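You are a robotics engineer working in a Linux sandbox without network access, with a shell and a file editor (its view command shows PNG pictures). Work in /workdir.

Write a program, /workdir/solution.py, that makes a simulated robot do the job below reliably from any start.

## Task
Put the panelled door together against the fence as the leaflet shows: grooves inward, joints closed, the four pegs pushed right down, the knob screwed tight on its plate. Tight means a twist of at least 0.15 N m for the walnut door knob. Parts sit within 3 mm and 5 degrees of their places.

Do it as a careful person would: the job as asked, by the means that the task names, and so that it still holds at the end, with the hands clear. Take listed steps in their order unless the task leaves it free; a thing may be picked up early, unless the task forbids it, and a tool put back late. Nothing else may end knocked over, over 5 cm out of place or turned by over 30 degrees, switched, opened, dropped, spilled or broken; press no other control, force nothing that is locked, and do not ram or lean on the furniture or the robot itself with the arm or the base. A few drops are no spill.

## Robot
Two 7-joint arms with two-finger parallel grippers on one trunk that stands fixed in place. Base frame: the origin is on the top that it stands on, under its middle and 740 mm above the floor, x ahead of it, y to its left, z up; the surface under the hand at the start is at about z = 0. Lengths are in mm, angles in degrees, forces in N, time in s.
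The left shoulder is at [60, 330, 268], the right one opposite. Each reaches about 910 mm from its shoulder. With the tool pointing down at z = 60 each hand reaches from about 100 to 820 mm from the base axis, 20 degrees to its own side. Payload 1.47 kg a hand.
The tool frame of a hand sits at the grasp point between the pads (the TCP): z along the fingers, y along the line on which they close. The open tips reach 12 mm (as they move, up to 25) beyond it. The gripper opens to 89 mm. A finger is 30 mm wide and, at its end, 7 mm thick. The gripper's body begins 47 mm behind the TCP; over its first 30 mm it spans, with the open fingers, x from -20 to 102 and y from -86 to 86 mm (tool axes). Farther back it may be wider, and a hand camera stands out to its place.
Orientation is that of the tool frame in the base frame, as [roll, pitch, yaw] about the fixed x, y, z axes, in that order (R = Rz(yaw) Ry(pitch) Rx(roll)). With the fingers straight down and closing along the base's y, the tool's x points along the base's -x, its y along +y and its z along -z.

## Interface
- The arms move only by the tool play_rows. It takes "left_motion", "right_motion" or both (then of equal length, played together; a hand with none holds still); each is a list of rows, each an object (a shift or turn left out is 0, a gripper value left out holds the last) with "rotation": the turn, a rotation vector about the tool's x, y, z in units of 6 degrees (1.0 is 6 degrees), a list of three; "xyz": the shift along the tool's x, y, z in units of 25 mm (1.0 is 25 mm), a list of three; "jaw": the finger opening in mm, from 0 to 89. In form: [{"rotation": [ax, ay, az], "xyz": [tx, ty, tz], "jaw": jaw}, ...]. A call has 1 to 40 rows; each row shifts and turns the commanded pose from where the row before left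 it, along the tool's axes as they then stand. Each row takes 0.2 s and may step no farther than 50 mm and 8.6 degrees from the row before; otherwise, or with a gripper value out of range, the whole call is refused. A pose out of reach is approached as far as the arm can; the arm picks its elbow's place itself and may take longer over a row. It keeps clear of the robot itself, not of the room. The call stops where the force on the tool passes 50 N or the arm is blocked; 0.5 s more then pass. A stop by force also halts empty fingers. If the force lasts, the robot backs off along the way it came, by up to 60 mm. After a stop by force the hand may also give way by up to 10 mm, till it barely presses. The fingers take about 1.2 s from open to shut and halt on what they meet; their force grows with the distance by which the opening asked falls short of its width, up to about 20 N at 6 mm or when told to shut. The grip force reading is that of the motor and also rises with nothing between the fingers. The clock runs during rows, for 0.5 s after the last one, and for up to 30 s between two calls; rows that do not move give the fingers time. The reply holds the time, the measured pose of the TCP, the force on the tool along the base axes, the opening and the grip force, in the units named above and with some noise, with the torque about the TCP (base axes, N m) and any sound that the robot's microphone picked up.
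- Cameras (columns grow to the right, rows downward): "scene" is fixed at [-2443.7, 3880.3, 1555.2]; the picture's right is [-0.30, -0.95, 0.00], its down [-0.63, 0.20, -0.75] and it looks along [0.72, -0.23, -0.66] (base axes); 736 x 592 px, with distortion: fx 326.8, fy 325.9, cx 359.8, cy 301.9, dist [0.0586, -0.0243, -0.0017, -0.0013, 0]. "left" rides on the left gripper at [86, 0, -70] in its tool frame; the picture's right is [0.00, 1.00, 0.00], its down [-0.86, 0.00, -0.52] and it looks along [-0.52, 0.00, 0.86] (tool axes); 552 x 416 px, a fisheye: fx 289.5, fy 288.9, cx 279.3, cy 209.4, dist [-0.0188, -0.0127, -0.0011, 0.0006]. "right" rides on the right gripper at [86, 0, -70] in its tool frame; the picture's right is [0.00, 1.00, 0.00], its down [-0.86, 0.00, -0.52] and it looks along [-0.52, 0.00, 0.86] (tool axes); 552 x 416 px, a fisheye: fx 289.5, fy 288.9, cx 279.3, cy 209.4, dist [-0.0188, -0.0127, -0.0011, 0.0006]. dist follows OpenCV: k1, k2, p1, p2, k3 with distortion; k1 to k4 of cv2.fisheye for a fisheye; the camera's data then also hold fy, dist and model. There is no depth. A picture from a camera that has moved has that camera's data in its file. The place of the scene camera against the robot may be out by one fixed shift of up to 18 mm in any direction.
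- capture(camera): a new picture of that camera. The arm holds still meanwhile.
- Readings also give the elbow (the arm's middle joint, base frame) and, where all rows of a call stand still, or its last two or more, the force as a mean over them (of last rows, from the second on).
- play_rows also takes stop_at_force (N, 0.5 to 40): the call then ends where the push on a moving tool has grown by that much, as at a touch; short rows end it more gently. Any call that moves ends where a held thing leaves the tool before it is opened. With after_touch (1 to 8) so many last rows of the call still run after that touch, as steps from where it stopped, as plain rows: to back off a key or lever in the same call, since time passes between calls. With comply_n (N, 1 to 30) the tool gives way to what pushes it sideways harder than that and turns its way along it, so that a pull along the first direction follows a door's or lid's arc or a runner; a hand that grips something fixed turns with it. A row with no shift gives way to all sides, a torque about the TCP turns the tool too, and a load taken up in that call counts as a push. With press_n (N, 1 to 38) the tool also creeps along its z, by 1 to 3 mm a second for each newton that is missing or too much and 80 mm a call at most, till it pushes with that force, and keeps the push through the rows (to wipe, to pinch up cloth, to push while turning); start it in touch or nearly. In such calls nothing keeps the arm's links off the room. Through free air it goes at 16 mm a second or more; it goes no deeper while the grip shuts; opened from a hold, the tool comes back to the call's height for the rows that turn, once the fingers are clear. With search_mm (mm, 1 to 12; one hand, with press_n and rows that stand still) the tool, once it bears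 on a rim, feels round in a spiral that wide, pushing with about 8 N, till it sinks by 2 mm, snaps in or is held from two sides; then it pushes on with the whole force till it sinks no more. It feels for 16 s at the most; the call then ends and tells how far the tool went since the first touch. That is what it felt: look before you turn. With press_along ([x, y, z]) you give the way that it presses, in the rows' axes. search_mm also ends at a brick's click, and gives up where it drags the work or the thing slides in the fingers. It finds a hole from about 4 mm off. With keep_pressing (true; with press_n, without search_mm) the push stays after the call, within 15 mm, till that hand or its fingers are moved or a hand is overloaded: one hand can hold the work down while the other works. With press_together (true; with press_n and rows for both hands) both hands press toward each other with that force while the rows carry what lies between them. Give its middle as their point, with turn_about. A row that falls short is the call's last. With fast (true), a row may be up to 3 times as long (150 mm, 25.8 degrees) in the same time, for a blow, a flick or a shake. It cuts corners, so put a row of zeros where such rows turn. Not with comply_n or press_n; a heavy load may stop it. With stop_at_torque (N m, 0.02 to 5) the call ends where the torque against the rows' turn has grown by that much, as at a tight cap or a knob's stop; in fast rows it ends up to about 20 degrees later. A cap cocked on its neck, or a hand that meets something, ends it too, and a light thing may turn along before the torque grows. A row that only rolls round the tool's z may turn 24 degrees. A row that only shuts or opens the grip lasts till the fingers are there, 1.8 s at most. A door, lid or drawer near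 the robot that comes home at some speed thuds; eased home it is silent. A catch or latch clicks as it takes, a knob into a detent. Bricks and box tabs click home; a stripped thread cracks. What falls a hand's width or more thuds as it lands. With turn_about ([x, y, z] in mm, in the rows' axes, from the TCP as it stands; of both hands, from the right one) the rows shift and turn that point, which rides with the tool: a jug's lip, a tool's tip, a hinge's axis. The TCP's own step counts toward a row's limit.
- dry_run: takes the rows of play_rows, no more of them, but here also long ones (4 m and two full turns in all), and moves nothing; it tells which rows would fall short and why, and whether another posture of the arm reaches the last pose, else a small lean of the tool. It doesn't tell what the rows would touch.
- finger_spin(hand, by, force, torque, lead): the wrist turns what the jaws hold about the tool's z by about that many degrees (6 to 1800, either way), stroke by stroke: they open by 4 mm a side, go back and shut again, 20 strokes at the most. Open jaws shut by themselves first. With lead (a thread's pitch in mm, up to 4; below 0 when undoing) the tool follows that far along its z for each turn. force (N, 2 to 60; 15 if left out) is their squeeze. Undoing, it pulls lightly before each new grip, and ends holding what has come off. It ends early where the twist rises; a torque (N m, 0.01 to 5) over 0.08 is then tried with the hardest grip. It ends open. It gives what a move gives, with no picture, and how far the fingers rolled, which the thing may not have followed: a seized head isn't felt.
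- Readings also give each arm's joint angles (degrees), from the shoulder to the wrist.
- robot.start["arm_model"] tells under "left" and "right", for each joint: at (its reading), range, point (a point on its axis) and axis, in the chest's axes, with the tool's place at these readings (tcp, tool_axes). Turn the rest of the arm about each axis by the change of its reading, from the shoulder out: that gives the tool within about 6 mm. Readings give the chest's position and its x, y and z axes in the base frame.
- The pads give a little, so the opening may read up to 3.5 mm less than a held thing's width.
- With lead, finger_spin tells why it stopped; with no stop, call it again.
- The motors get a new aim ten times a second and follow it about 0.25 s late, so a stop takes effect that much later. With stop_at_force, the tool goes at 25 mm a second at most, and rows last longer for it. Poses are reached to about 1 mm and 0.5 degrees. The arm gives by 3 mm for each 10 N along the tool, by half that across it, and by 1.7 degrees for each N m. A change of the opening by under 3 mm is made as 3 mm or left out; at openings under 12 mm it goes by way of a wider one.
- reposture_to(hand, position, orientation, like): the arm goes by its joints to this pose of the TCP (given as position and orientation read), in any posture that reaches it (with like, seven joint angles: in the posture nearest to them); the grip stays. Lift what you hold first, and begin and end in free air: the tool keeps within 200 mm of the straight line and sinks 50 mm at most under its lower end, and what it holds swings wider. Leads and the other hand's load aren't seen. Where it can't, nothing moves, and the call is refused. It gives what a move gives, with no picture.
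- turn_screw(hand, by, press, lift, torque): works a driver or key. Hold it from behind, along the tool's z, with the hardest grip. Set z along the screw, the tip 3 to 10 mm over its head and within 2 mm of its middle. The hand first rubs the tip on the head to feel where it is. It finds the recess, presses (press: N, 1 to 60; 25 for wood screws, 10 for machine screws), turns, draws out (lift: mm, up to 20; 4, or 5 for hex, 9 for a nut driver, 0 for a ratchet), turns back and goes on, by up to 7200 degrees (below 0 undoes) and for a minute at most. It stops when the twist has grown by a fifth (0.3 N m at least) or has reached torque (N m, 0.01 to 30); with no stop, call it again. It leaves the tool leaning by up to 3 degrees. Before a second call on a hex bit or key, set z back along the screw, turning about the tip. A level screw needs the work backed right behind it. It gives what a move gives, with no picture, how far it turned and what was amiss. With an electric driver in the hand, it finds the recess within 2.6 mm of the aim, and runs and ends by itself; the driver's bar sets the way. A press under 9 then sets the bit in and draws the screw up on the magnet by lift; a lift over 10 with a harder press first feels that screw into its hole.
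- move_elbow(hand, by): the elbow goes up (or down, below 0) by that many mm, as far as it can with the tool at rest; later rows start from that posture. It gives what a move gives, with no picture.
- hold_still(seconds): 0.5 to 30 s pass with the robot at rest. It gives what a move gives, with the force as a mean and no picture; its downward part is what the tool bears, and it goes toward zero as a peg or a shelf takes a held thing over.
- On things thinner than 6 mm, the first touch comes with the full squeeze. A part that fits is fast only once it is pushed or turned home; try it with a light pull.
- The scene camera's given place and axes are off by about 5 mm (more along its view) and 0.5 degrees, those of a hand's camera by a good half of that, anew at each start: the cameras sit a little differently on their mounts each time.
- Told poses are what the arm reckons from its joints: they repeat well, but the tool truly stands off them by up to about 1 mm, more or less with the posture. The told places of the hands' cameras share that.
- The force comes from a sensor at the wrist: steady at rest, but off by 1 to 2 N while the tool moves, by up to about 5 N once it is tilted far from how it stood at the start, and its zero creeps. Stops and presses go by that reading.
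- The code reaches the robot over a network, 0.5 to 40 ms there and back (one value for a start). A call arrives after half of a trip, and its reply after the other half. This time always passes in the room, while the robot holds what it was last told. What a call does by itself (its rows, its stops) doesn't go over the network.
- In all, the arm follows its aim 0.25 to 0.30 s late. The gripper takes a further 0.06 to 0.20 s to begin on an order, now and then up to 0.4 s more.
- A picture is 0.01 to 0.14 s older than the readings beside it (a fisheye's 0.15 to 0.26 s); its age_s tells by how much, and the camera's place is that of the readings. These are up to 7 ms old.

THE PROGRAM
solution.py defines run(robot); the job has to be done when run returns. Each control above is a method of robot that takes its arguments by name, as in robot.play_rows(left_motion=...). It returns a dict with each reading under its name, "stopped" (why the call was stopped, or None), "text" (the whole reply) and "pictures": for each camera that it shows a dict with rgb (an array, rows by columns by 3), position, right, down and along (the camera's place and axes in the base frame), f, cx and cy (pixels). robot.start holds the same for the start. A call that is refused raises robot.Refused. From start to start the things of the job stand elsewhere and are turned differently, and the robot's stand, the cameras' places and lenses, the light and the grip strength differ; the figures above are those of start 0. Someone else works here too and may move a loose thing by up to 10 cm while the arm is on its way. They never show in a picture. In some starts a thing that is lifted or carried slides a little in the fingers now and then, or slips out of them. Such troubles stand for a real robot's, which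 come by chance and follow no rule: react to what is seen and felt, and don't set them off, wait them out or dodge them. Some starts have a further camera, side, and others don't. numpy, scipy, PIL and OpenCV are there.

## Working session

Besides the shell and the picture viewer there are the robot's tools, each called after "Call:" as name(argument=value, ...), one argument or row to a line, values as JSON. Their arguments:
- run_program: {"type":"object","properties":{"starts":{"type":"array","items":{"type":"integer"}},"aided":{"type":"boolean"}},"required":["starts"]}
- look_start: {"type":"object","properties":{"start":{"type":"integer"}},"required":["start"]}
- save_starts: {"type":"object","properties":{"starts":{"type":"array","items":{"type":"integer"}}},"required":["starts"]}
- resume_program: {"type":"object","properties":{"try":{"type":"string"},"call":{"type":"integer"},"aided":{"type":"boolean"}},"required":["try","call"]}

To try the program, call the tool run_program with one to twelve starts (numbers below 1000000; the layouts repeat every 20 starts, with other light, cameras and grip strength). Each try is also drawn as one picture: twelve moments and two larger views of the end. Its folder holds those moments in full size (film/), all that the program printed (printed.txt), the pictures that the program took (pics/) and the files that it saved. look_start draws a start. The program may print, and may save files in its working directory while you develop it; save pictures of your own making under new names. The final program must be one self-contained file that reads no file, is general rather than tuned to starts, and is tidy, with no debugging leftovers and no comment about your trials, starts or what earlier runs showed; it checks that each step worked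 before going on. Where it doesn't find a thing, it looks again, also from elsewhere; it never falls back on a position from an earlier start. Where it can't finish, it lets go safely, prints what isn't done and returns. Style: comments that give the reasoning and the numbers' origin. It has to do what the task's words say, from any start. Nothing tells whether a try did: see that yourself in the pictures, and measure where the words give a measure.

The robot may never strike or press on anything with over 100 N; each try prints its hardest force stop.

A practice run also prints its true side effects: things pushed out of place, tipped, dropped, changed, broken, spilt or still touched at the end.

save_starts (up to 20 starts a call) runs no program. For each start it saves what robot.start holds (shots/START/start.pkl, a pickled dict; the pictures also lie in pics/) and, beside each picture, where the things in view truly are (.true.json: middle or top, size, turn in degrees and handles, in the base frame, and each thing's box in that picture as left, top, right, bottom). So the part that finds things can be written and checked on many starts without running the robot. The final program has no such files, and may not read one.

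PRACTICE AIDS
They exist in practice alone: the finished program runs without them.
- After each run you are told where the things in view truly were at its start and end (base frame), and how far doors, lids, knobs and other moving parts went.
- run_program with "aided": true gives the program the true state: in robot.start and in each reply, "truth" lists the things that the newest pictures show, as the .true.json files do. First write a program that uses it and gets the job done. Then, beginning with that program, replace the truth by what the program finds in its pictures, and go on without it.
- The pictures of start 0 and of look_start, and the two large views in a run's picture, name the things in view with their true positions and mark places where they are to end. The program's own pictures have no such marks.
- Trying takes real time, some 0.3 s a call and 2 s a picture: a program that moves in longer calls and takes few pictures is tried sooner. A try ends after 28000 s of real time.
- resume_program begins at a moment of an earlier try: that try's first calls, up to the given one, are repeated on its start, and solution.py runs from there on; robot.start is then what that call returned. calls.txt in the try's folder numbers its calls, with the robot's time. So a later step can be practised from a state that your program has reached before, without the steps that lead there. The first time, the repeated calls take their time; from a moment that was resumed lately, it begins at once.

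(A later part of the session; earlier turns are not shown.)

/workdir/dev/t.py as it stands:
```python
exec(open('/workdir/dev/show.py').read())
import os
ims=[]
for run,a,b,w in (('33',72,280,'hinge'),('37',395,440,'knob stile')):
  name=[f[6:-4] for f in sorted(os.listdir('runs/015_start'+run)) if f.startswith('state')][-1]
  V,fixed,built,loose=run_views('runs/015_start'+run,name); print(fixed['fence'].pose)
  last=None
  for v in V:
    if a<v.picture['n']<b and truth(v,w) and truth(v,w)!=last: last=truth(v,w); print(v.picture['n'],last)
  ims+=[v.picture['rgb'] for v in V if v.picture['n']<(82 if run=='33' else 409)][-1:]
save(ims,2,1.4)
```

```bash
cd /workdir; cat src/e_bench.py src/f_handling.py
```

```text
# --------------------------------------------------------------------------
# The bench: what is known of the table, and how to look at it and get about on it
# --------------------------------------------------------------------------

HOVER = 50.0  # fingertips this high clear all parts, the pegs in their block (42) included
OVERVIEW_Z, PARKED_Z = 320.0, 430.0  # both over the leaflet
# Viewpoints [x, y, yaw] in the fence's axes that between them see every corner.
OVERVIEW = {"right": [(-50, -440, 190), (-30, -440, 280), (-50, 0, 180), (-120, -140, 100)],
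            "left": [(-50, 290, 180), (-20, 340, 70)]}
PARTS = {"hinge stile": 1, "knob stile": 1, "end rail": 2, "narrow rail": 2, "panel": 3,
         "peg": 4, "plate": 1, "knob": 1}


class Bench:
    def __init__(self, robot):
        self.robot = robot
        self.arms = self.right, self.left = Arm(robot, "right"), Arm(robot, "left")
        self.fixed, self.built, self.loose = {}, [], []
        self.clutter, self.working, self.held, self.way_back = None, None, None, None
        self.calibrated = False
        self.failed = []  # (arm, pose) of grips that went wrong

    @property
    def things(self):
        return [*self.fixed.values(), *self.built, *self.loose]

    @property
    def fence(self):
        return self.fixed["fence"].pose

    def room(self, margin, without=None):
        return Room(self.clutter, [thing for thing in self.things if thing is not without], margin)

    # ---- getting about

    @staticmethod
    def station(arm, outward, z):
        """A pose 340 mm from the shoulder, turned by `outward` degrees to the arm's own side."""
        bearing = outward * np.sign(arm.shoulder[1])
        return arm.unwound(hand_pose(compose([*arm.shoulder[:2], bearing], [340, 0, 180]), z))

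    def fly(self, arm, pose, jaw=None):
        """A straight move above everything on the table."""
        if arm.move(pose, jaw=jaw, rest=2):
            raise Retry("the arm was stopped in the air")

    def rise(self, arm):
        if arm.pose[2] < OVERVIEW_Z - 5:
            self.travel(arm, self.station(arm, -15, OVERVIEW_Z))

    def park(self, arm):
        self.rise(arm)
        self.fly(arm, self.station(arm, 15, PARKED_Z))

    def get_up(self):
        for arm in self.arms:
            self.fly(arm, raised(arm.pose, OVERVIEW_Z - arm.pose[2]))
        self.park(self.left)

    def use(self, arm):
        """One arm works at a time; the other waits high up on its own side."""
        if self.working is not arm:
            if self.working:
                self.park(self.working)
            self.working = arm

    def by_turn(self):
        """Both arms, the one at work first."""
        return sorted(self.arms, key=lambda arm: arm is not self.working)

    def routes(self, arm, goal):
        """Ways to the goal, the low and short ones first: a thing that slips should not fall far."""
        start, shoulder = arm.pose, arm.shoulder[:2]
        levels = [(raised(start, z - start[2]), raised(goal, z - goal[2]))
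                  for z in min(start[2], goal[2]) + np.array([0, 20, 65, 150, 270])]
        for a, b in levels:
            yield [a, b, goal]
            for radius in (380, 310, 480):
                # Draw in (or out) along the line from the shoulder, swing round there, and go on.
                c, d = (np.array([*(shoulder + radius * unit(p[:2] - shoulder)), *p[2:]]) for p in (a, b))
                middle = (c + d) / 2
                middle[:2] = shoulder + radius * unit(middle[:2] - shoulder)
                yield from ([a, middle, b, goal], [a, c, middle, d, b, goal])
        # Round the leaflet, by any point at which the hand can turn.
        points = sorted(lattice(np.arange(200, 601, 80), np.arange(-560, 561, 80)),
                        key=lambda point: apart(point, start) + apart(point, goal))
        for (a, b), point in itertools.product(levels[:3], points[:50]):
            yield [a, np.array([*point, *a[2:]]), np.array([*point, *b[2:]]), b, goal]

    def travel(self, arm, goal, jaw=None):
        """Takes the hand, and what it holds, to the goal clear of everything."""
        self.use(arm)
        if arm.pose[2] > OVERVIEW_Z + 5:
            self.fly(arm, self.station(arm, -15, OVERVIEW_Z))
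        goal = arm.unwound(goal)
        points = hand_points(arm.read("opening") if jaw is None else jaw)
        if self.held:
            points = np.vstack([points, (self.held.to_base(self.held.underside) - arm.pose[:3]) @ hand_axes(arm.pose)])
        for margin in (6, 0):
            room = self.room(margin, self.held)
            for route in self.routes(arm, goal) if room.passes(points, [arm.pose, goal]) or not margin else ():
                path = between([arm.pose, *route])[1:]
                if all(arm.reaches(pose, 7) for pose in path[::2]) and room.passes(points, path):
                    return self.follow(arm, route, jaw=jaw, rest=2)
        raise Retry("no clear way for the hand")

    def follow(self, arm, route, **options):
        """Moves, and keeps account of where the held thing goes."""
        before = arm.pose
        stopped = arm.move(*route, **options)
        if self.held:
            self.held.pose = compose(arm.pose[[0, 1, 3]], relative(before[[0, 1, 3]], self.held.pose))
            self.held.z += arm.pose[2] - before[2]
        if stopped and not options.get("touch"):
            raise Retry(f"the move was stopped: {stopped}")
        return stopped

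    def reachable(self, poses, opening, arms):
        """The (arm, pose) pairs, of these poses, at which a hand can be and has room."""
        room, points = self.room(3), hand_points(opening)
        for arm, pose in itertools.product(arms, poses):
            if arm.reaches(arm.unwound(pose)) and room.passes(points, [pose]):
                yield arm, arm.unwound(pose)

    # ---- looking

    def survey(self):
        """Finds all things anew, from more places for as long as one is missing."""
        views = []
        for shift in ([0, 0, 0], [-50, 60, -40], [-30, -50, 40]):
            views += self.overview(np.array(shift))
            missing = self.identify(views) if "fence" in self.fixed else ["fence"]
            if not missing:
                return views
        raise GiveUp("cannot find: " + ", ".join(missing))

    def overview(self, shift):
        def view_from(arm, flat):
            self.use(arm)
            self.rise(arm)
            pose = hand_pose(flat, OVERVIEW_Z)
            roll = arm.roll(pose)
            pose[3] += roll - np.clip(roll, 5 - ROLL_RANGE, ROLL_RANGE - 5)
            self.fly(arm, pose, OPEN)
            return arm.look()

        # The first view, of the middle of the table, shows the fence; the others go by it.
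        views = [view_from(self.right, shift + [400, -170, 180])]
        if "fence" not in self.fixed:
            self.fixed.update((t.kind, t) for t in Survey(views).find("fence", 1, [], range(-12, 13, 2)))
        if "fence" in self.fixed:
            for arm in self.arms:
                views += [view_from(arm, compose(self.fence, shift + flat)) for flat in OVERVIEW[arm.side]]
        return views

    def lacking(self, kind):
        return PARTS[kind] - [thing.kind for thing in self.built + self.loose].count(kind)

    def identify(self, views):
        """Brings the list of things up to date and returns the names of those not found."""
        survey = Survey(views)

        def confirmed(things, others=(), cameras=()):
            shares = refine(views, [*things, *others], [*self.things, *things], (6, 4, 3, 2), cameras) if things else []
            return [thing for thing, share in zip(things, shares) if share > 0.6]

        # What was known is looked for at its last place first: there it may touch its neighbours.
        shifted = [n for n, part in enumerate(self.built) if not part.round and survey.misses(part)]
        kept = min(shifted, default=len(self.built))
        earlier, self.built, self.loose = self.loose + self.built[kept:], self.built[:kept], []
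        self.loose = confirmed([thing for thing in earlier if thing.kind != "peg"])

        # Large outlines first, because the smaller ones would also fit into them.
        if "leaflet" not in self.fixed:
            self.fixed.update((t.kind, t) for t in survey.find_leaflet(self.fixed["fence"]))
        found = survey.find("hinge stile", self.lacking("hinge stile") + self.lacking("knob stile"), self.things)
        for kind in ("end rail", "narrow rail", "panel"):
            found += survey.find(kind, self.lacking(kind), self.things + found)
        for kind in ("peg block", "plate stand"):
            if kind not in self.fixed:
                self.fixed.update((kind, t) for t in survey.find(kind, 1, self.things + found, range(-45, 45, 3)))
        found += survey.find("knob", self.lacking("knob"), self.things + found)
        if not self.calibrated:
            anchors = [thing for thing in self.fixed.values() if thing.kind != "leaflet"]
            found = confirmed(found, anchors, [arm.camera_error for arm in self.arms])
        else:
            found = confirmed(found)
        self.loose += self.tell_stiles(views, found)

        if "plate stand" in self.fixed and self.lacking("plate"):
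            self.loose += confirmed([Thing("plate", self.fixed["plate stand"].pose, 10.0)])
        for z, beside in ((0.0, self.things), (THICK, [])):
            self.loose += confirmed(survey.find("plate", self.lacking("plate"), beside, z=z))
        pegs = [thing for thing in earlier if thing.kind == "peg"]
        if "peg block" in self.fixed and not self.calibrated:
            pegs = [Thing("peg", compose(self.fixed["peg block"].pose, [*seat, 0]), 4.0) for seat in PEG_SEATS]
        self.loose += [peg for peg in pegs if self.shows_peg(views, peg)]
        self.clutter = survey.clutter(self.things)
        return ([kind for kind in PARTS if self.lacking(kind) > 0]
                + [kind for kind in ("peg block", "plate stand") if kind not in self.fixed])

    def looks_like(self, views, stuff, thing, points):
        """How much points on a thing look like that stuff, over all views that show them."""
        values = np.array([view.likeness(STUFF[stuff], thing.to_base(points)) for view in views])
        return float(np.nansum(values) / max(np.isfinite(values).sum(), 1))

    @staticmethod
    def shows_peg(views, peg):
        """A standing peg is brown, and darker (red under 80) than the wood behind it (over 130)."""
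        colours = np.vstack([view.colours(peg.to_base(lattice([0], [0], spaced(24, 36, 2)))) for view in views])
        red, _, blue = colours[np.isfinite(colours[:, 0])].T
        return np.sum((red < 105) & (red > blue)) >= 0.5 * len(red)

    def tell_stiles(self, views, found):
        """The peg holes lie toward the groove, and the hinges on the far side of the hinge stile."""
        stiles = [thing for thing in found if thing.kind == "hinge stile"]
        holes = np.array([(x, y + 1, THICK) for x, y in PEG_HOLES])
        hinges = lattice([-80, -70, -60, 60, 70, 80], [-12.5], [THICK])
        for stile in stiles:
            if self.looks_like(views, "cherry", stile, holes) > self.looks_like(views, "cherry", stile, holes * [1, -1, 1]):
                stile.pose[2] += 180
        stiles.sort(key=lambda stile: self.looks_like(views, "cherry", stile, hinges))
        plain = stiles[self.lacking("hinge stile"):]
        return [Thing("knob stile", thing.pose) if thing in plain else thing for thing in found]

    def calibrate(self, views):
        """Close views with the hand turned three ways tell a camera's shift from its tilt."""
        for arm, anchor in ((self.left, self.fixed["peg block"].pose - [35, 0, 0]),
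                            (self.right, compose(self.fence, [-110, 0, 0]))):
            for roll in (-110, 0, 110):
                pose = hand_pose([*anchor[:2], arm.bearing(anchor) + 180 - roll], 130)
                for _, pose in self.reachable([pose], OPEN, [arm]):
                    self.travel(arm, pose)
                    views.append(arm.look())
        fitted = [thing for thing in self.things if thing.kind not in ("leaflet", "peg", "plate")]
        refine(views, fitted, self.things, (4, 3, 2), [arm.camera_error for arm in self.arms])
        self.calibrated = True

    def measure(self, arm, thing, others=()):
        """Takes a picture and corrects the thing's pose, and the others' if they show."""
        view, free = arm.look(), [thing, *others]
        for reaches in ((7, 4, 3), (24, 12, 6, 3, 3)):
            before = [each.pose.copy() for each in free]
            shares = refine([view], free, self.things, reaches) if free else []
            for each, pose, share in list(zip(free, before, shares)):
                if share < 0.6:
                    each.pose[:] = pose
                else:
                    free.remove(each)
        if thing in free:
            raise Retry(f"the {thing.kind} is not where it was")
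        return view


# --------------------------------------------------------------------------
# Handling: picking up, laying down, dragging and pushing
# --------------------------------------------------------------------------

# How a kind is held: the width between the pads, the height of the fingertips over
# its foot, and how far off its middle it may be taken without tipping in the fingers.
Hold = namedtuple("Hold", "width tips offsets")
HOLDS = {"hinge stile": Hold(36, 3, (0, 25, -25, 50, -50)), "knob stile": Hold(36, 3, (0, 25, -25, 50, -50)),
         "end rail": Hold(36, 3, (0, 18, -18, 35, -35)), "narrow rail": Hold(26, 3, (0, 18, -18, 35, -35)),
         "panel": Hold(55, 2.5, (0, 18, -18, 35, -35)), "knob": Hold(28, 10, (0,)),
         "plate": Hold(26, 0.7, (0,)), "peg": Hold(8, 24, (0,))}
# The hand is `offset` along the thing, turned by `turn` against it, and leans by `lean`
# about the line on which it closes.
Grip = namedtuple("Grip", "arm offset turn lean", defaults=[0])
CLEARANCE = 10.0  # the fingers come down this much wider than the thing
LIFT = 32.0  # over the highest loose thing, the knob stile's stud


def grip_pose(thing, grip, hold=None):
    hold = hold or HOLDS[thing.kind]
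    flat = compose(thing.pose, [grip.offset, 0, grip.turn])
    return grip.arm.unwound(tips_at(flat, thing.z + hold.tips, hold.width, (0, grip.lean)))


def hovering(pose, opening):
    return raised(pose, max(HOVER + tip_depth(opening) - pose[2], 25))


class Handling(Bench):
    def grips(self, thing, room, leans=(0,)):
        """The grips that reach the thing where it lies, and have not failed there before."""
        hold = HOLDS[thing.kind]
        points, found = hand_points(hold.width + CLEARANCE), []
        turns = range(0, 360, 30 if thing.round else 180)
        for grip in itertools.starmap(Grip, itertools.product(self.arms, hold.offsets, turns, leans)):
            pose = grip_pose(thing, grip)
            if (grip.arm.reaches(pose) and grip.arm.reaches(hovering(pose, hold.width)) and room.passes(points, [pose])
                    and not any(arm is grip.arm and np.abs(pose - failed).max() < 8 for arm, failed in self.failed)):
                found.append(grip)
        return found

    def spots(self, thing, room, near, keep_off):
        """Free places for the thing, the least way from the poses `near` first."""
        places = lattice(np.arange(-330, 61, 30), np.arange(-570, 571, 30), [0])
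        places = [compose(self.fence, place) for place in places]
        places = [place for place in places if all(apart(place, arm.shoulder) > 280 for arm in self.arms)]
        places.sort(key=lambda place: sum(apart(place, pose) for pose in near))
        for place, yaw in itertools.product(places, (0, 180, 90, 270, 45, 135, 225, 315)):
            spot = thing.at(place + [0, 0, yaw])
            if room.takes(spot) and not (keep_off and keep_off.heights(spot.to_base(spot.underside), 12).any()):
                yield spot

    def plan(self, thing, goals, keep_off=None):
        """The next move toward one of the goals: (grip, where to), or None if no grip is
        to be had. Without goals, any place will do that is off the area `keep_off`."""
        for margin, spacing in ((5, 22), (1, 22), (1, 12)):
            room = self.room(margin, thing)
            # The knob is too tall for its foot to be dragged; near a shoulder a leaning hand takes it.
            leans = (0, 12, -12, 24, -24) if thing.kind == "knob" else (0,)
            here = self.grips(thing, room, leans)
            there = {goal: self.grips(goal, room) for goal in goals}
            direct = [(grip, goal) for grip in here for goal in goals if grip in there[goal]]
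            if direct:
                return min(direct, key=lambda way: self.effort(thing, *way))
            onward = {grip for grips in there.values() for grip in grips}
            if here and (onward or not goals) and (margin == 1 or not goals):
                near = [thing.pose] + [goal.pose for goal in goals[:1]]
                for spot in self.spots(thing, self.room(spacing, thing), near, keep_off):
                    grips = self.grips(spot, room, leans)
                    common = [grip for grip in here if grip in grips]
                    if common and (not goals or onward.intersection(grips)):
                        return min(((grip, spot) for grip in common), key=lambda way: self.effort(thing, *way))
        return None

    def effort(self, thing, grip, goal):
        """Prefers a grip at the middle, the arm already at work, and little turning."""
        rolls = [abs(grip.arm.roll(grip_pose(each, grip))) for each in (thing, goal)]
        turning = abs(grip_pose(thing, grip)[3] - grip_pose(goal, grip)[3])
        return 4 * abs(grip.offset) + 4 * abs(grip.lean) + 60 * (grip.arm is not self.working) + 0.5 * max(rolls) + 0.3 * turning

    def fetch(self, thing, goals, keep_off=None):
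        """Gets the thing into a hand that can take it to one of the goals, by way of the
        table where one grip does not serve for both ends. Returns (grip, goal)."""
        for _ in range(5):
            way = self.plan(thing, goals, keep_off)
            if way is None:
                self.drag(thing)
                continue
            grip, goal = self.take(thing, way[0]), way[1]
            if goal in goals or not goals:
                return grip, goal
            self.lay(thing, grip, goal)
        raise Retry(f"cannot get hold of the {thing.kind}")

    def bring(self, thing, goals, keep_off=None):
        self.lay(thing, *self.fetch(thing, goals, keep_off))

    def seize(self, thing, grip, hold=None, wider=CLEARANCE):
        """Comes down round the thing from above it and shuts."""
        arm, hold = grip.arm, hold or HOLDS[thing.kind]
        pose = grip_pose(thing, grip, hold)
        above = hovering(pose, hold.width)
        if np.abs(above - arm.pose).max() > 4 or arm.jaw != hold.width + wider:
            self.travel(arm, above, hold.width + wider)
        self.failed.append((arm, pose))
        if arm.move(raised(pose, 25), pose, step=5, touch=8):
            raise Retry(f"the fingers came down on something at the {thing.kind}")
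        arm.set_jaw(0)
        self.check_hold(arm, thing, hold)
        self.failed.pop()
        # The pads centre the thing and turn it with them; only its lengthwise place is its own.
        along = relative(arm.measured()[[0, 1, 3]], thing.pose)[0]
        missed = along - relative(pose[[0, 1, 3]], thing.pose)[0]
        thing.pose, self.held = compose(arm.pose[[0, 1, 3]], [along, 0, -grip.turn]), thing
        return grip if thing.round else grip._replace(offset=grip.offset - missed * math.cos(math.radians(grip.turn)))

    def check_hold(self, arm, thing, hold=None):
        width = (hold or HOLDS[thing.kind]).width
        if not width - 4.5 < arm.read("opening") < width + 2:  # the pads give by up to 3.5 mm
            raise Retry(f"the {thing.kind} is not in the fingers")

    def sight(self, arm, thing):
        """Measures a thing from above. A peg has its place in the block, if it is there."""
        if thing.kind != "peg":
            return self.measure(arm, thing)
        block = self.fixed["peg block"]
        seat = relative(block.pose, thing.pose)
        view = self.measure(arm, block)
        thing.pose = compose(block.pose, seat)
        if not self.shows_peg([view], thing):
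            raise Retry("the peg is not where it was")
        return view

    def take(self, thing, grip):
        arm, hold = grip.arm, HOLDS[thing.kind]
        self.travel(arm, hovering(grip_pose(thing, grip), hold.width), hold.width + CLEARANCE)
        self.sight(arm, thing)
        grip = self.seize(thing, grip)
        self.way_back = grip, thing.at(thing.pose, thing.z)
        self.follow(arm, [raised(arm.pose, LIFT)], step=16)
        self.check_hold(arm, thing)
        return grip

    def lay(self, thing, grip, goal):
        arm, pose = grip.arm, grip_pose(goal, grip)
        self.travel(arm, raised(pose, LIFT))
        self.check_hold(arm, thing)
        self.follow(arm, [raised(pose, -0.3)], step=5, touch=10)
        if arm.measured()[2] > pose[2] + 10:
            raise Retry(f"something is in the way of the {thing.kind}")
        thing.z = goal.z
        self.release(arm)
        self.sight(arm, thing)

    def release(self, arm, wider=CLEARANCE):
        """Opens a little and goes straight up."""
        self.held = self.way_back = None
        opening = arm.set_jaw(min(arm.read("opening") + 1.5 + wider, OPEN))
        self.follow(arm, [hovering(arm.pose, opening)], step=25, rest=2)

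    def let_go(self):
        """Leaves the working hand empty and over the table. What it carries is put back
        where it was taken, or else set down on the spot: it is never dropped."""
        arm = self.working
        if self.way_back:
            try:
                self.follow(arm, [hovering(arm.pose, arm.read("opening"))], step=10)
                self.check_hold(arm, self.held)
                self.lay(self.held, *self.way_back)
            except Retry:
                if self.held and arm.read("opening") > 3:
                    arm.move(raised(arm.pose, -self.held.z), step=4, touch=5)
        if self.held or arm.pose[2] < HOVER + tip_depth(0) - 5:
            self.release(arm, 6)

    @staticmethod
    def pressing(arm, flat, z, roll):
        """The pose that puts the tips of the shut fingers on a point, leaning them toward
        the shoulder as far as the reach demands; None if 35 degrees are not enough."""
        bearing = arm.bearing(flat)
        for lean in range(0, 36, 5):
            pose = hand_pose([*flat[:2], bearing + 180 - roll], z, lean * turn_z(roll - 180)[:2, 1])
            tips = lattice([-15, 15], [-7, 7], [tip_depth(0)]) @ hand_axes(pose).T
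            pose[:3] -= tips[tips[:, 2] < tips[:, 2].min() + 0.1].mean(0)
            if arm.reaches(pose, -6) and arm.reaches(raised(pose, LIFT), -6):
                return pose
        return None

    def drag(self, thing):
        """Draws a thing that cannot be gripped where it lies (too near a shoulder or a
        neighbour) into the open, with the shut fingers pressing on its top."""
        tight, wide, points = self.room(0, thing), self.room(6, thing), hand_points(0)
        top = thing.z + max(solid.high[2] for solid in thing.solids[:2])
        spot = compose(thing.pose, [22 * (thing.kind == "knob stile"), 0, 0])  # beside the stud
        for length, heading in itertools.product(range(20, 200, 15), range(0, 360, 15)):
            shift = turn_z(heading)[:, 0] * length
            if not all(tight.takes(thing.at(thing.pose + shift * s)) for s in spaced(8 / length, 1, 5 / length)):
                continue
            if not all(self.grips(thing.at(thing.pose + shift * s), wide) for s in (1, 1 - 10 / length)):
                continue
            for arm, roll in itertools.product(sorted(self.arms, key=lambda a: apart(a.shoulder, spot)), (90, -90, 0)):
                start = self.pressing(arm, spot, top, roll)
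                path = [] if start is None else between([start, start + [*shift, 0, 0, 0]])
                if path and all(map(arm.reaches, path)) and tight.passes(points, path):
                    return self.drag_along(arm, thing, start, shift)
        raise Retry(f"the {thing.kind} is hemmed in")

    def drag_along(self, arm, thing, start, shift):
        above, before = raised(start, LIFT), thing.pose.copy()
        # The hand takes its lean on the way in from where it can still stand upright.
        out = compose([*arm.shoulder[:2], arm.bearing(start)], [max(apart(start, arm.shoulder), 250), 0, 0])
        upright = hand_pose([*out[:2], start[3]], HOVER + tip_depth(0))
        self.travel(arm, upright, 0)
        self.follow(arm, [above], rest=2)
        self.measure(arm, thing)
        start = start + [*(thing.pose - before)[:2], 0, 0, 0, 0]
        # 2.5 mm past the touch, the arm's give makes about 8 N.
        if arm.move(raised(start, -2.5), step=4, touch=20):
            raise Retry(f"the fingers came down on something at the {thing.kind}")
        arm.move(arm.pose + [*shift, 0, 0, 0], step=8, touch=20)
        thing.pose[:2] += (arm.pose - start)[:2]
        self.follow(arm, [raised(arm.pose, LIFT), upright], rest=2)
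        self.measure(arm, thing)

    def push(self, contact, distance, force, spread):
        """Pushes from the point `contact` ([x, y, heading]) on for `distance` mm, or till the force
        is reached, and returns how far it got. The edges of the fingers, `spread` apart, are upright
        and keep the thing square; where there is no room for that, the back of a finger does it."""
        for turn, opening, depth in ((180, spread, 15), (0, spread, 15), (90, 0, 9), (270, 0, 9)):
            start, end = (hand_pose(compose(contact, [s - depth, 0, turn]), 3 + tip_depth(opening))
                          for s in (-5, distance))
            for arm in self.by_turn():
                start, end = arm.unwound(start), arm.unwound(end)
                if arm.reaches(start) and arm.reaches(end) and self.clear_of_tall(opening, end):
                    self.travel(arm, hovering(start, opening), opening)
                    if arm.move(start, step=5, touch=8):
                        raise Retry("the fingers came down on something")
                    arm.move(end, step=1.5, touch=force, rest=2)
                    short = relative(contact, end)[0] - relative(contact, arm.measured())[0]
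                    self.follow(arm, [start, hovering(start, opening)], step=25, rest=2)
                    return distance - short
        raise Retry("no hand can push there")

    def clear_of_tall(self, opening, pose):
        leaflet = [thing for thing in self.things if thing.kind == "leaflet"]
        return Room(self.clutter, leaflet, 2).passes(hand_points(opening), [pose])
```

```bash
cd /workdir; cat src/g_door.py
```

```text
# --------------------------------------------------------------------------
# The door, in the leaflet's order
# --------------------------------------------------------------------------

# Places in the fence's axes. They follow from the parts' sizes: stiles 36 wide, rails
# 108 between the shoulders, and three equal openings of 46 between the rails.
PLACES = [("hinge stile", (-18, 0, 90)), ("end rail", (-90, 113, 180)), ("panel", (-90, 72, 0)),
          ("narrow rail", (-90, 36, 0)), ("panel", (-90, 0, 0)), ("narrow rail", (-90, -36, 0)),
          ("panel", (-90, -72, 0)), ("end rail", (-90, -113, 0)), ("knob stile", (-162, 0, -90))]
# The hole farthest from the block comes first, while there is a choice of pegs to reach it with.
PEGS = [(stile, hole) for stile in (0, 8) for hole in PEG_HOLES]
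STEPS = [kind for kind, _ in PLACES] + ["peg"] * len(PEGS) + ["plate", "knob"]

END_RAILS, KNOB_STILE = (1, 7), 8

# Where each is laid down, from its place: clear of its joint (tenons are 26 long, the fence's
# arms 30) and with room for a finger beside it, or behind a tenon.
LAID = [(-38, 0), (-34, 0)] + [(-14, -25)] * 5 + [(-34, -22), (-46, 0)]
STILE_SHORT = -18.0  # how far a stile can go in with a finger still in front of it
# A rail is led by its rear tenon, as the panel leaves no room for a finger beside its body.
BY_TENON, TENON_TIP = Hold(24, 3, ()), 79.5
# Where to try a hole, along and across the pads. It takes a thing from 0.8 mm off; the
# pads centre the thing across, so only along them can it be far out.
PECKS = [(0, 0), (1.2, 0), (-1.2, 0), (0.6, 1.1), (-0.6, -1.1), (-0.6, 1.1), (0.6, -1.1),
         (2.5, 0), (-2.5, 0), (3.8, 0), (-3.8, 0)]
PITCH = 1.0  # the knob sank 6.5 mm in six turns
TWIST = 0.22  # N m: the 0.15 asked for, and a margin for the wrist's sensor
ATTEMPTS = 14


class Door(Handling):
    def free_end(self, rail):
        """The tip of an end rail's rear tenon, in the fence's axes."""
        return min((relative(self.fence, compose(rail.pose, [x, 0, 0]))[:2] for x in (-TENON_TIP, TENON_TIP)), key=tuple)

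    def frame(self, number):
        """The axes in which a part has its place: the fence's, but shifted to the parts that it has
        to meet. Those are measured in the same picture as it is, so that the arm's errors cancel."""
        if number == 0:
            return self.fence
        if number == KNOB_STILE:
            shift = np.mean([self.free_end(self.built[rail]) for rail in END_RAILS], axis=0) + [90 + TENON_TIP, 0]
        else:
            shift = relative(self.fence, self.built[0].pose)[:2] - PLACES[0][1][:2]
        return compose(self.fence, [*shift, 0])

    def place(self, number, dx=0.0, dy=0.0):
        return compose(self.frame(number), np.add(PLACES[number][1], [dx, dy, 0]))

    def misplacement(self, number, part, period=180):
        """How far the part is from its place, in the fence's axes."""
        dx, dy, turn = relative(self.frame(number), part.pose) - PLACES[number][1]
        return dx, dy, wrap(turn, period)

    def lies_ready(self, number, part):
        """Whether the part is where it gets laid down, or further in, and the right way round."""
        dx, dy, turn = self.misplacement(number, part, 180 if part.kind in ("panel", "narrow rail") else 360)
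        return (part.groove_known and abs(turn) < 7
                and LAID[number][0] - 12 < dx < 4 and LAID[number][1] - 12 < dy < 8)

    def choose(self, number):
        """Of equal parts: one on the site, else the nearest one that can be gripped."""
        site = Thing("site", self.fence)
        return min((thing for thing in self.loose if thing.kind == PLACES[number][0]), key=lambda thing: (
            not self.lies_ready(number, thing), not site.heights(thing.to_base(thing.underside)).any(),
            not self.grips(thing, self.room(1, thing)), apart(thing.pose, self.fence)))

    def make_room(self, part, laid, home):
        """Moves off the site what lies where the part and the fingers round it will be."""
        for thing in list(self.loose):
            outline = thing.to_base(thing.underside)
            if thing is not part and (laid.heights(outline, 40).any() or home.heights(outline, 15).any()):
                self.bring(thing, [], Thing("site", self.fence))

    def find_groove(self, rail):
        """An end rail's groove shows as a dark band, but only from well to the side."""
        darkness = {}
        for side in (1, -1):
            # The camera 140 mm to the side and as high, looking across the rail or along it.
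            poses = [hand_pose(compose(compose(rail.pose, [along, 140 * side, 90 * side + turn]), [-86, 0, 180]), 72)
                     for turn in (0, 30, -30, 60, -60) for along in (0, 40, -40)]
            for arm, pose in itertools.islice(self.reachable(poses, OPEN, self.by_turn()), 1):
                self.travel(arm, pose, OPEN)
                view = self.measure(arm, rail)
                face = rail.to_base(lattice([0], [18 * side], [0]) + lattice(np.arange(-45, 46, 2), [0], [15, 10, 3]))
                red = view.colours(face)[:, 0].reshape(-1, 3)
                seen = np.isfinite(red).all(1) & (cast(self.things, view.eye, face[2::3] - view.eye)[0] > 0.98)
                if seen.sum() > 8:
                    upper, middle, lower = np.median(red[seen], axis=0)
                    darkness[side] = 1 - 2 * middle / (upper + lower)
            if abs(darkness.get(side, 0.1) - 0.1) > 0.07:
                break
        if not darkness:
            raise Retry("cannot see the end rail's sides")
        if darkness.get(1, 0.1) < darkness.get(-1, 0.1):
            rail.pose[2] += 180
        rail.groove_known = True

    def inspect(self, number, part, arms):
        """Measures the part, and those that it has to meet, in one picture from above the joint."""
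        middle = relative(self.fence, part.pose)
        poses = [hand_pose(compose(self.fence, [min(middle[0] + 25, -70) + x, middle[1] + y, 180]), 95)
                 for x in (0, 30) for y in (0, 40)]
        others = ([self.built[rail] for rail in END_RAILS] if number == KNOB_STILE
                  else self.built[:min(number, 2)] or [self.fixed["fence"]])
        for arm, pose in itertools.islice(self.reachable(poses, 60, arms), 1):
            self.travel(arm, pose, 60)
            self.measure(arm, part, others)
            return self.misplacement(number, part)
        raise Retry("no hand can look at the joint")

    def staged(self, number, part, dx, dy):
        """The part as it would lie at (dx, dy) from its place, the same end first as now."""
        pose = self.place(number, dx, dy)
        return part.at([*pose[:2], part.pose[2] + wrap(pose[2] - part.pose[2], 180)])

    def leading_grip(self, number, part):
        """The grip and hold with which the part can be slid all the way to its joint."""
        hold, offset = HOLDS[part.kind], 0.0
        if number in END_RAILS:
            hold, offset = BY_TENON, -math.copysign(TENON_TIP, math.cos(math.radians(part.pose[2] - self.fence[2])))
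        ends = [self.staged(number, part, dx, LAID[number][1])
                for dx in (LAID[number][0], STILE_SHORT * ("stile" in part.kind))]
        # Near a shoulder the hand has to lean; past 24 degrees its camera would come down on the door.
        grips = [Grip(arm, offset, turn, lean) for arm in self.arms for turn in (0, 180) for lean in range(-24, 25, 6)]
        for grip in sorted(grips, key=lambda g: (abs(g.lean), g.arm is not self.working,
                                                 abs(g.arm.roll(grip_pose(part, g))))):
            poses = [grip_pose(end, grip, hold) for end in ends]
            if all(grip.arm.reaches(pose) and self.clear_of_tall(hold.width + 4, pose) for pose in poses):
                return grip, hold
        raise Retry(f"no hand can slide the {part.kind}")

    def glide(self, number, part, grip, hold, dx, dy, force):
        """Slides the held part on the table toward (dx, dy) from its place. Returns the dx reached."""
        goal = raised(grip_pose(self.staged(number, part, dx, dy), grip, hold), -0.3)
        self.follow(grip.arm, [goal], step=2, touch=force, rest=2)
        return dx + relative(self.fence, grip.arm.measured())[0] - relative(self.fence, goal)[0]

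    def enter(self, number, part, grip, hold):
        """Leads a stile or an end rail into its joint, which has 2 to 3 mm of play. Where it
        catches, it is drawn back and tried 1 mm aside. Returns whether it went in."""
        rail, (dx, dy, _) = number in END_RAILS, self.misplacement(number, part)
        grip, aside = self.seize(part, grip, hold, 7), 0.0
        if dy < -5:
            self.glide(number, part, grip, hold, -30, dy / 2, 10)
        for attempt in range(6):
            if attempt or dx < STILE_SHORT:
                self.glide(number, part, grip, hold, -30 if rail else -34, aside, 10)
            free = grip.arm.read("torque")[2]
            dx = self.glide(number, part, grip, hold, *((4, aside, 8) if rail else (STILE_SHORT, aside, 4.5)))
            torque = grip.arm.read("torque")[2] - free  # a stile's caught end makes 0.12 N m at 1 N
            entered = dx > STILE_SHORT - 1.2 and (rail or abs(torque) < 0.12)
            if entered:
                break
            # A tenon meets the groove's solid end at dx = -25.5, and its bottom at -20.5.
            too_far_out = number == 0 or (dx < -22) == rail
            aside -= (1 if too_far_out else -1) * np.sign(PLACES[number][1][1] if rail else round(torque, 1))
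        else:
            self.glide(number, part, grip, hold, LAID[number][0], 0, 10)
        part.z = 0.0
        self.release(grip.arm, 3)
        return entered

    def shove(self, part, heading, back, distance, force, spread):
        """Pushes the part on by `distance` at most, at its face `back` mm behind its middle."""
        contact = compose([*part.pose[:2], self.fence[2] + heading], [-back, 0, 0])
        part.pose[:2] += self.push(contact, distance, force, spread) * turn_z(contact[2])[:2, 0]
        part.pose[2] += wrap(self.fence[2] - part.pose[2], 90)

    def advance(self, number, part):
        """Looks at the part and does the next thing that it needs. False once it is home."""
        grip, hold = self.leading_grip(number, part)
        dx, dy, turn = self.inspect(number, part, [grip.arm, *self.arms])
        if "stile" in part.kind:
            if dx > -1.5 and abs(turn) < 0.6:
                return False
            if number == KNOB_STILE and dx < LAID[number][0] + 3 and self.true_rails():
                self.inspect(number, part, [grip.arm, *self.arms])
            if dx > STILE_SHORT - 1.5 or self.enter(number, part, grip, hold):
                self.shove(part, 0, 18, 6 - self.misplacement(number, part)[0], 12, 70)
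        elif number in END_RAILS:
            if dx > -1.2 and abs(dy - TENON_TIP * math.radians(turn)) < 1.2:  # at the rear tenon's tip
                return False
            self.enter(number, part, grip, hold)
        elif dx < -1.5 and dy > -18:
            self.shove(part, 0, 58.5, -dx, 10, 0 if part.kind == "narrow rail" else 30)
        elif dy < -1.2 or abs(turn) > 1.5:
            if dx < -1.5:
                self.glide(number, part, self.seize(part, grip), hold, 0, dy, 10)
                part.z = 0.0
                self.release(grip.arm, 6)
            self.shove(part, 90, hold.width / 2, -self.misplacement(number, part)[1], 10, 50)
        else:
            return False
        return True

    def true_rails(self):
        """The end rails can swing by 2 degrees in their mortises, 5 mm at the free tenons. If
        these are not as far apart as the knob stile's mortises, sets them anew and says so."""
        left, right = (self.free_end(self.built[rail])[1] - PLACES[rail][1][1] for rail in END_RAILS)
        for rail in END_RAILS if abs(left - right) > 1.8 else ():
            self.settle(rail, self.built[rail])
        return abs(left - right) > 1.8

    def settle(self, number, part):
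        if all(self.advance(number, part) for _ in range(5)):
            raise Retry(f"the {part.kind} does not go home")

    def fit(self, number):
        part, laid = self.choose(number), self.place(number, *LAID[number])
        self.make_room(part, part.at(laid), part.at(self.place(number)))
        if not part.groove_known:
            self.find_groove(part)
        if not self.lies_ready(number, part):
            turns = (0, 180) if part.kind in ("panel", "narrow rail") else (0,)
            self.bring(part, [part.at(laid + [0, 0, turn]) for turn in turns])
        self.settle(number, part)
        self.done(part)

    # ---- pegs, plate and knob

    def hold_over(self, thing, stile, spot, z):
        """Fetches the thing and holds it over a spot on a stile, where it is to stand at
        height z. Returns the arm and the pose that puts it there."""
        def seat(yaw):
            return thing.at([*stile.to_base([*spot, 0])[:2], yaw], z)

        grip, goal = self.fetch(thing, [seat(yaw) for yaw in range(0, 360, 30)])
        arm = grip.arm
        self.travel(arm, raised(grip_pose(goal, grip), LIFT))
        self.check_hold(arm, thing)
        self.measure(arm, stile, [thing] * (thing.kind != "peg"))
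        return arm, arm.pose + [*(seat(0).origin - thing.origin), 0, 0, 0]

    def thread(self, arm, home, rim):
        """Lowers the held thing to `home` past a rim `rim` mm above it. If it lands on the
        rim it is lifted and tried a little aside: to feel round would drag the door along."""
        for along, across in PECKS:
            aim = home + [*turn_z(home[3]) @ [along, across, 0], 0, 0, 0]
            self.follow(arm, [raised(aim, rim + 3)], step=10, rest=1)
            if not self.follow(arm, [raised(aim, rim - 5)], step=1.2, touch=4):
                # 2 mm too deep, the arm's give makes 7 N.
                self.follow(arm, [raised(aim, -2)], step=2, touch=15)
                return
            self.follow(arm, [raised(aim, rim + 3)], step=10)
            self.check_hold(arm, self.held)
        raise Retry(f"the {self.held.kind} does not go in")

    def done(self, thing):
        self.loose.remove(thing)
        self.built.append(thing)

    def peg(self, stile, hole):
        def ways(peg):
            room = self.room(1, peg)
            goals = [peg.at([*stile.to_base([*hole, 0])[:2], yaw]) for yaw in range(0, 360, 30)]
            return len(set(self.grips(peg, room)) & {grip for goal in goals for grip in self.grips(goal, room)})

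        peg = max((thing for thing in self.loose if thing.kind == "peg"), key=ways)
        arm, home = self.hold_over(peg, stile, hole, 0.0)
        self.thread(arm, home, THICK)
        self.release(arm)
        # A firm push on its head. Right down, it stands on the table, 38 high.
        peg.z = 0.0
        arm.set_jaw(0)
        arm.move(hand_pose(arm.pose[[0, 1, 3]], peg.top + tip_depth(0) - 6), step=2, touch=25, rest=2)
        height = arm.measured()[2] - tip_depth(0)
        self.follow(arm, [hovering(arm.pose, 0)], step=25, rest=2)
        if abs(height - peg.top) > 2.5:
            raise Retry("the peg is not right down")
        self.done(peg)

    def plate(self):
        plate, stile = next(thing for thing in self.loose if thing.kind == "plate"), self.built[KNOB_STILE]
        arm, home = self.hold_over(plate, stile, STUD, THICK)
        self.thread(arm, home, STUD_TOP - THICK)
        plate.z = THICK
        self.release(arm)
        self.measure(arm, plate, [stile])
        if apart(plate.pose, stile.to_base([*STUD, 0])) > 3:
            raise Retry("the plate is not on the stud")
        self.done(plate)

    def knob(self):
        knob = next(thing for thing in self.loose if thing.kind == "knob")
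        arm, home = self.hold_over(knob, self.built[KNOB_STILE], STUD, self.built[-1].top)
        self.follow(arm, [raised(home, 10)], step=10, rest=1)
        self.follow(arm, [raised(home, 2)], step=1, touch=4)
        self.way_back = None
        for _ in range(6):
            reply = arm.reading = self.robot.finger_spin(hand=arm.side, by=1800, lead=PITCH, torque=TWIST)
            if reply["stopped"]:
                break
        arm.pose = arm.measured()
        tight = "torque" in (reply["stopped"] or "") and arm.pose[2] < home[2] + 2
        knob.z = self.built[-1].top
        self.release(arm, 0)
        self.measure(arm, knob)
        if not tight:
            raise Retry("the knob is not tight")
        self.done(knob)

    def square_up(self):
        """Screwing may have shifted the door: centres it, and closes it up against the fence."""
        stile = self.built[KNOB_STILE]
        for attempt in range(4):
            self.inspect(KNOB_STILE, stile, self.by_turn())
            dx, aside, turn = relative(self.fence, stile.pose) - PLACES[KNOB_STILE][1]
            if attempt and dx > -2.5 and abs(wrap(turn)) < 0.8 and abs(aside) < 2.5:
                return
            if abs(aside) > 2:
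                rail = stile.at(compose(self.fence, [-90, aside + math.copysign(113, aside), 0]))
                self.shove(rail, -math.copysign(90, aside), 18, abs(aside), 15, 50)
            self.shove(stile, 0, 18, 6 - dx, 12, 70)
        raise Retry("the door does not lie square against the fence")

    # ---- the whole job

    def step(self):
        number = len(self.built)
        if number < len(PLACES):
            self.fit(number)
        elif STEPS[number] == "peg":
            stile, hole = PEGS[number - len(PLACES)]
            self.peg(self.built[stile], hole)
        elif STEPS[number] == "plate":
            self.plate()
        else:
            self.knob()

    def build(self):
        self.get_up()
        for _ in range(ATTEMPTS):
            try:
                views = self.survey()
                if not self.calibrated:
                    self.calibrate(views)
                while len(self.built) < len(STEPS):
                    self.step()
                return self.square_up()
            except Retry as trouble:
                print(f"Looking again: {trouble}.")
                self.clear_hand()
        raise GiveUp("too much went wrong")

    def clear_hand(self):
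        try:
            self.let_go()
        except Retry as trouble:
            print(f"While letting go: {trouble}.")


def run(robot):
    door = Door(robot)
    try:
        door.build()
        print("The door is together.")
    except (GiveUp, Retry, robot.Refused) as trouble:
        print(f"Stopped: {trouble}. Not done: {', '.join(STEPS[len(door.built):] or ['squaring up'])}.")
        door.clear_hand()
    try:
        door.rise(door.working)
    except (Retry, robot.Refused) as trouble:
        print(f"The hand stays low: {trouble}.")
```

```bash
cd /workdir; cat dev/m1.py dev/harness.py dev/mk.py dev/show.py dev/ed.py dev/lg.sh dev/e6.py; cat /tmp/t.py
```

```text
def run(robot):
    import traceback
    spy=Spy(robot); t0=time.time()
    dev_trace(Door,spy,['fit','bring','take','lay','seize','drag','measure','slide','push','survey','find_groove','inspect','peg','plate','knob','square_up','thread','enter','glide','let_go','identify'])
    step=Door.step
    def logged(self):
        step(self); dev_state(self,len(self.built))
    Door.step=logged
    clear=Door.clear_hand
    def cleared(self):
        e=sys.exc_info()[1]; spy.log('RETRY',e,'>'.join(x.name for x in traceback.extract_tb(e.__traceback__) if x.name not in('g','logged'))); print('  at call',spy.n,'step',len(self.built)); clear(self); dev_state(self,f'r{spy.n}')
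    Door.clear_hand=cleared
    job=dev_load(Door,spy,STATE) if STATE else Door(spy)
    if STATE:
        first=[1]; survey=job.survey
        job.survey=lambda:(first.pop() and None) if first and not RESURVEY else survey()
        job.calibrate=lambda v:None; job.get_up=lambda:None
    globals()['Door']=lambda r:job
    try: real_run(spy)
    except Exception: print(traceback.format_exc()[-700:])
    spy.save(); print('real',round(time.time()-t0))
def dev_state(job,name):
    d={k:v for k,v in job.__dict__.items() if k not in('robot','arms','right','left','working','held','failed','way_back','survey','calibrate','get_up')}
    pk=lambda t:(t.kind,t.pose,t.z)
    d['fixed']={k:pk(t) for k,t in job.fixed.items()}; d['built']=[pk(t) for t in job.built]; d['loose']=[pk(t) for t in job.loose]
    d['arms']=[{k:v for k,v in a.__dict__.items() if k not in('robot','reading')} for a in job.arms]; d['working']=job.working and job.working.side
    pickle.dump(d,open(f'state_{name}.pkl','wb')); job.robot.log('=== state',name,'after call',job.robot.n)
def dev_load(cls,spy,blob_):
    import zlib,base64
    d=pickle.loads(zlib.decompress(base64.b64decode(blob_))); job=cls.__new__(cls); job.robot=spy; arms=[]
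    for a in d.pop('arms'):
        arm=Arm.__new__(Arm); arm.__dict__.update(a); arm.robot=spy; arm.reading=spy.start; arms.append(arm)
    job.failed=[]; job.way_back=None; job.__dict__.update(d); job.arms=job.right,job.left=tuple(arms); job.held=None
    job.working={'right':arms[0],'left':arms[1],None:None}[d['working']]
    job.fixed={k:Thing(*t) for k,t in d['fixed'].items()}; job.built=[Thing(*t) for t in d['built']]; job.loose=[Thing(*t) for t in d['loose']]
    if 'right_position' not in spy.start:
        r=spy.play_rows(right_motion=[{}])
        for a in arms: a.reading=r
    return job
def dev_trace(cls,spy,names):
    for n in names:
        def wrapit(f,n=n):
            def g(self,*a,**k):
                show=lambda x:(f'{x.kind}{x.pose.round(1)}' if isinstance(x,Thing) else x.side if isinstance(x,Arm) else f'G({x.arm.side},{x.offset:.1f},{x.turn})' if isinstance(x,Grip) else '..' if isinstance(x,(list,View,Hold)) else str(x))
                spy.log('>',n,*map(show,a))
                r=f(self,*a,**k)
                if n=='measure': spy.log('<',show(a[1]))
                if n=='inspect': spy.log('  off',a[0],np.array(r))
                if n=='identify': spy.log('  missing',r,'built',len(self.built),*map(show,self.loose))
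                return r
            return g
        if hasattr(cls,n): setattr(cls,n,wrapit(getattr(cls,n)))
import sys
real_run=run
RESURVEY=False
def bare_arm(spy,side):
    a=Arm.__new__(Arm); a.robot=spy; a.side=side; a.reading=spy.start; a.shoulder=np.array([60,330 if side=='left' else -330,268.]); a.camera_error=np.zeros(6); a.jaw=0; a.pose=np.zeros(6); a.pose=a.unwound(a.measured()); return a
# usage: mk.py [dev_main.py [state.pkl]]
import sys,glob,zlib,base64
s=''.join(open(f).read() for f in sorted(glob.glob('/workdir/src/*.py')))
if len(sys.argv)>1:
    st=base64.b64encode(zlib.compress(open(sys.argv[2],'rb').read())).decode() if len(sys.argv)>2 else ''
    s+='\n'+open('/workdir/dev/log.py').read()+open('/workdir/dev/harness.py').read()+f'STATE={st!r}\n'+open(sys.argv[1]).read()
open('/workdir/solution.py','w').write(s.rstrip('\n')+'\n')
compile(s,'solution.py','exec')
# show.py run state pic... : draws matches of the state's things on pictures
exec(open('/workdir/dev/offline.py').read())
def state(run,name):
    d=pickle.load(open(f'{run}/state_{name}.pkl','rb'))
    E={a['side']:a['camera_error'] for a in d['arms']}
    return d,E,{k:Thing(*t) for k,t in d['fixed'].items()},[Thing(*t) for t in d['built']],[Thing(*t) for t in d['loose']]
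def overlay(v,free,things,sc=2,reach=3):
    im=cv2.resize(v.picture['rgb'],None,fx=sc,fy=sc,interpolation=cv2.INTER_CUBIC)
    for t in free:
        m=match_rims(v,t,things,reach)
        for p,r in zip(v.project(t.to_base(m.points)),misfits(m)):
            cv2.circle(im,tuple(np.round((p+.5)*sc-.5).astype(int).tolist()),1,(0,255,0) if abs(r)<1.2 else (255,0,0),-1)
    return im
def save(ims,cols=2,scale=1,name='a'):
    ims=list(ims)
    while len(ims)%cols: ims.append(ims[0]*0)
    im=np.vstack([np.hstack(ims[i:i+cols]) for i in range(0,len(ims),cols)])
    cv2.imwrite(f'/workdir/v/{name}.png',cv2.resize(im,None,fx=scale,fy=scale,interpolation=cv2.INTER_AREA)[...,::-1])
class Dummy:
    def __init__(s): s.n=0; s.start={'right_position':0}; s.Refused=KeyError
    def log(s,*a): print(*a)
def job_of(run,name):
    d=pickle.load(open(f'{run}/state_{name}.pkl','rb')); job=Door.__new__(Door); job.robot=Dummy(); arms=[]
    for a in d.pop('arms'):
        arm=Arm.__new__(Arm); arm.__dict__.update(a); arm.robot=job.robot; arm.reading={f'{arm.side}_opening':arm.jaw}; arms.append(arm)
    job.failed=[]; job.way_back=None; job.__dict__.update(d); job.arms=job.right,job.left=tuple(arms); job.held=None
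    job.working={'right':arms[0],'left':arms[1],None:None}[d['working']]
    job.fixed={k:Thing(*t) for k,t in d['fixed'].items()}; job.built=[Thing(*t) for t in d['built']]; job.loose=[Thing(*t) for t in d['loose']]
    return job
def rect(v,frame,z,xr,yr,s=.15,grid=5):
    g=np.stack(np.meshgrid(np.arange(*xr,s),np.arange(*yr,s),indexing='ij'),-1)[::-1,::-1]
    P=Thing('fence',frame).to_base(np.dstack([g,np.full(g.shape[:2],z)]))
    im=cv2.remap(v.picture['rgb'],v.project(P).astype(np.float32),None,cv2.INTER_CUBIC).copy()
    if grid:
      for x in range(int(np.ceil(xr[0]/grid))*grid,int(xr[1]),grid):
        for y in range(int(np.ceil(yr[0]/grid))*grid,int(yr[1]),grid):
            cv2.circle(im,(int(round((g[0,0,1]-y)/s)),int(round((g[0,0,0]-x)/s))),1,(255,0,0) if x%10 or y%10 else (255,255,0),-1)
    return im
def by_call(V,n): return [v for v in V if v.picture['n']==n][0]
def truth(v,word=''):
    return [(t['name'][:12],t['centre'],t['yaw'],t['tilt']) for t in v.picture['truth'] or [] if word in t['name']]
def run_views(run,name):
    d,E,fixed,built,loose=state(run,name); return load_views(run,E)[0],fixed,built,loose
def edit(path,*pairs):
    s=open('/workdir/src/'+path).read()
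    for a,b in zip(pairs[::2],pairs[1::2]):
        if isinstance(a,tuple):
            assert s.count(a[0])==1,(path,a[0],s.count(a[0])); i=s.index(a[0]); j=s.index(a[1],i+1) if a[1] else len(s); s=s[:i]+b+s[j:]
        else:
            assert s.count(a)==1,(path,a,s.count(a)); s=s.replace(a,b)
    open('/workdir/src/'+path,'w').write(s)
# lg.sh run from to : compact log between two call numbers
awk -v a=$2 -v b=$3 '/^#/{n=substr($1,2)+0} n>=a&&n<=b' runs/$1/log.txt | sed -e "s/{'stop_at_force': /{F/" -e 's/ o\[\([^,]*\), \([^,]*\), \([^]]*\)\]/ y\3/' -e 's/ T\[[^]]*\]//' -e 's/ J\[[^]]*\]//' -e 's/ play / /' -e 's/capture /cap /' -e 's/, /,/g' -e 's/  */ /g' ${4:+-e} ${4:+'s/ e\[[^]]*\]//'} | grep -v '^> measure' | cut -c1-${W:-150}

def run(robot):
    spy=Spy(robot)
    arms=[bare_arm(spy,s) for s in ('right','left')]
    arm=min(arms,key=lambda a:a.pose[2]); arm.jaw=0
    p0=arm.pose.copy(); print(arm.side,p0)
    p0[2]-=0.3
    for dy in (0,-.5,.5,-1,1,-1.5,1.5,-2,2,-2.5,2.5,-3,3,-4,4,0):
        arm.move(p0+[7,dy,0,0,0,0],step=5,rest=2)
        a=arm.measured()
        st=arm.move(p0+[20,dy,0,0,0,0],step=1,touch=3,rest=2)
        m=arm.measured()
        print(dy,'from',(a-p0)[:4].round(1),'to',(m-p0)[:4].round(1),'stop' if st else '',arm.read('force'),arm.read('torque'))
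        arm.move(p0+[7,dy,0,0,0,0],step=5,rest=1)
    arm.look(); spy.save()
# replays logged measures with the present code
exec(open('/workdir/dev/show.py').read())
import re,os
for run in sys.argv[1:]:
    run='runs/'+run; st=sorted((f for f in os.listdir(run) if f.startswith('state')),key=lambda f:os.path.getmtime(run+'/'+f))[-1][6:-4]
    V,fixed,built,loose=run_views(run,st); L=open(run+'/log.txt').read().split('\n'); low=[]; n=0
    for i,l in enumerate(L):
        m=re.match(r'> measure \w+ ([a-z ]+)\[(.*?)\]',l)
        if not m: continue
        v=by_call(V,int(L[i+1].split()[0][1:])); t=Thing(m[1],[float(x) for x in m[2].split()])
        T=[x for x in true_things(v.picture['truth']) if x.kind!='leaflet']
        me=[x for x in T if x.kind==t.kind and apart(x.pose,t.pose)<15]
        if me: t.z=me[0].z if abs(me[0].z)>1 else 0
        T=[x for x in T if x not in me]+[f for f in fixed.values() if f.kind!=t.kind]+[t]
        sh=refine([v],[t],T,(7,4,3))[0]; n+=1
        if sh<0.8: low.append((v.picture['n'],t.kind,round(float(sh),2)))
    print(run,n,low)
    vs=[v for v in V if v.eye[2]>300][:7]
    print('  leaflet',[t.pose for t in Survey(vs).find_leaflet(fixed['fence'])],truth(V[0],'leaf'))
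    pegs=[Thing("peg", compose(fixed['peg block'].pose, [*seat, 0]), 4.0) for seat in PEG_SEATS]
    print('  pegs',[bool(Door.shows_peg(vs,p)) for p in pegs],[bool(Door.shows_peg([V[-1]],p)) for p in pegs])
```

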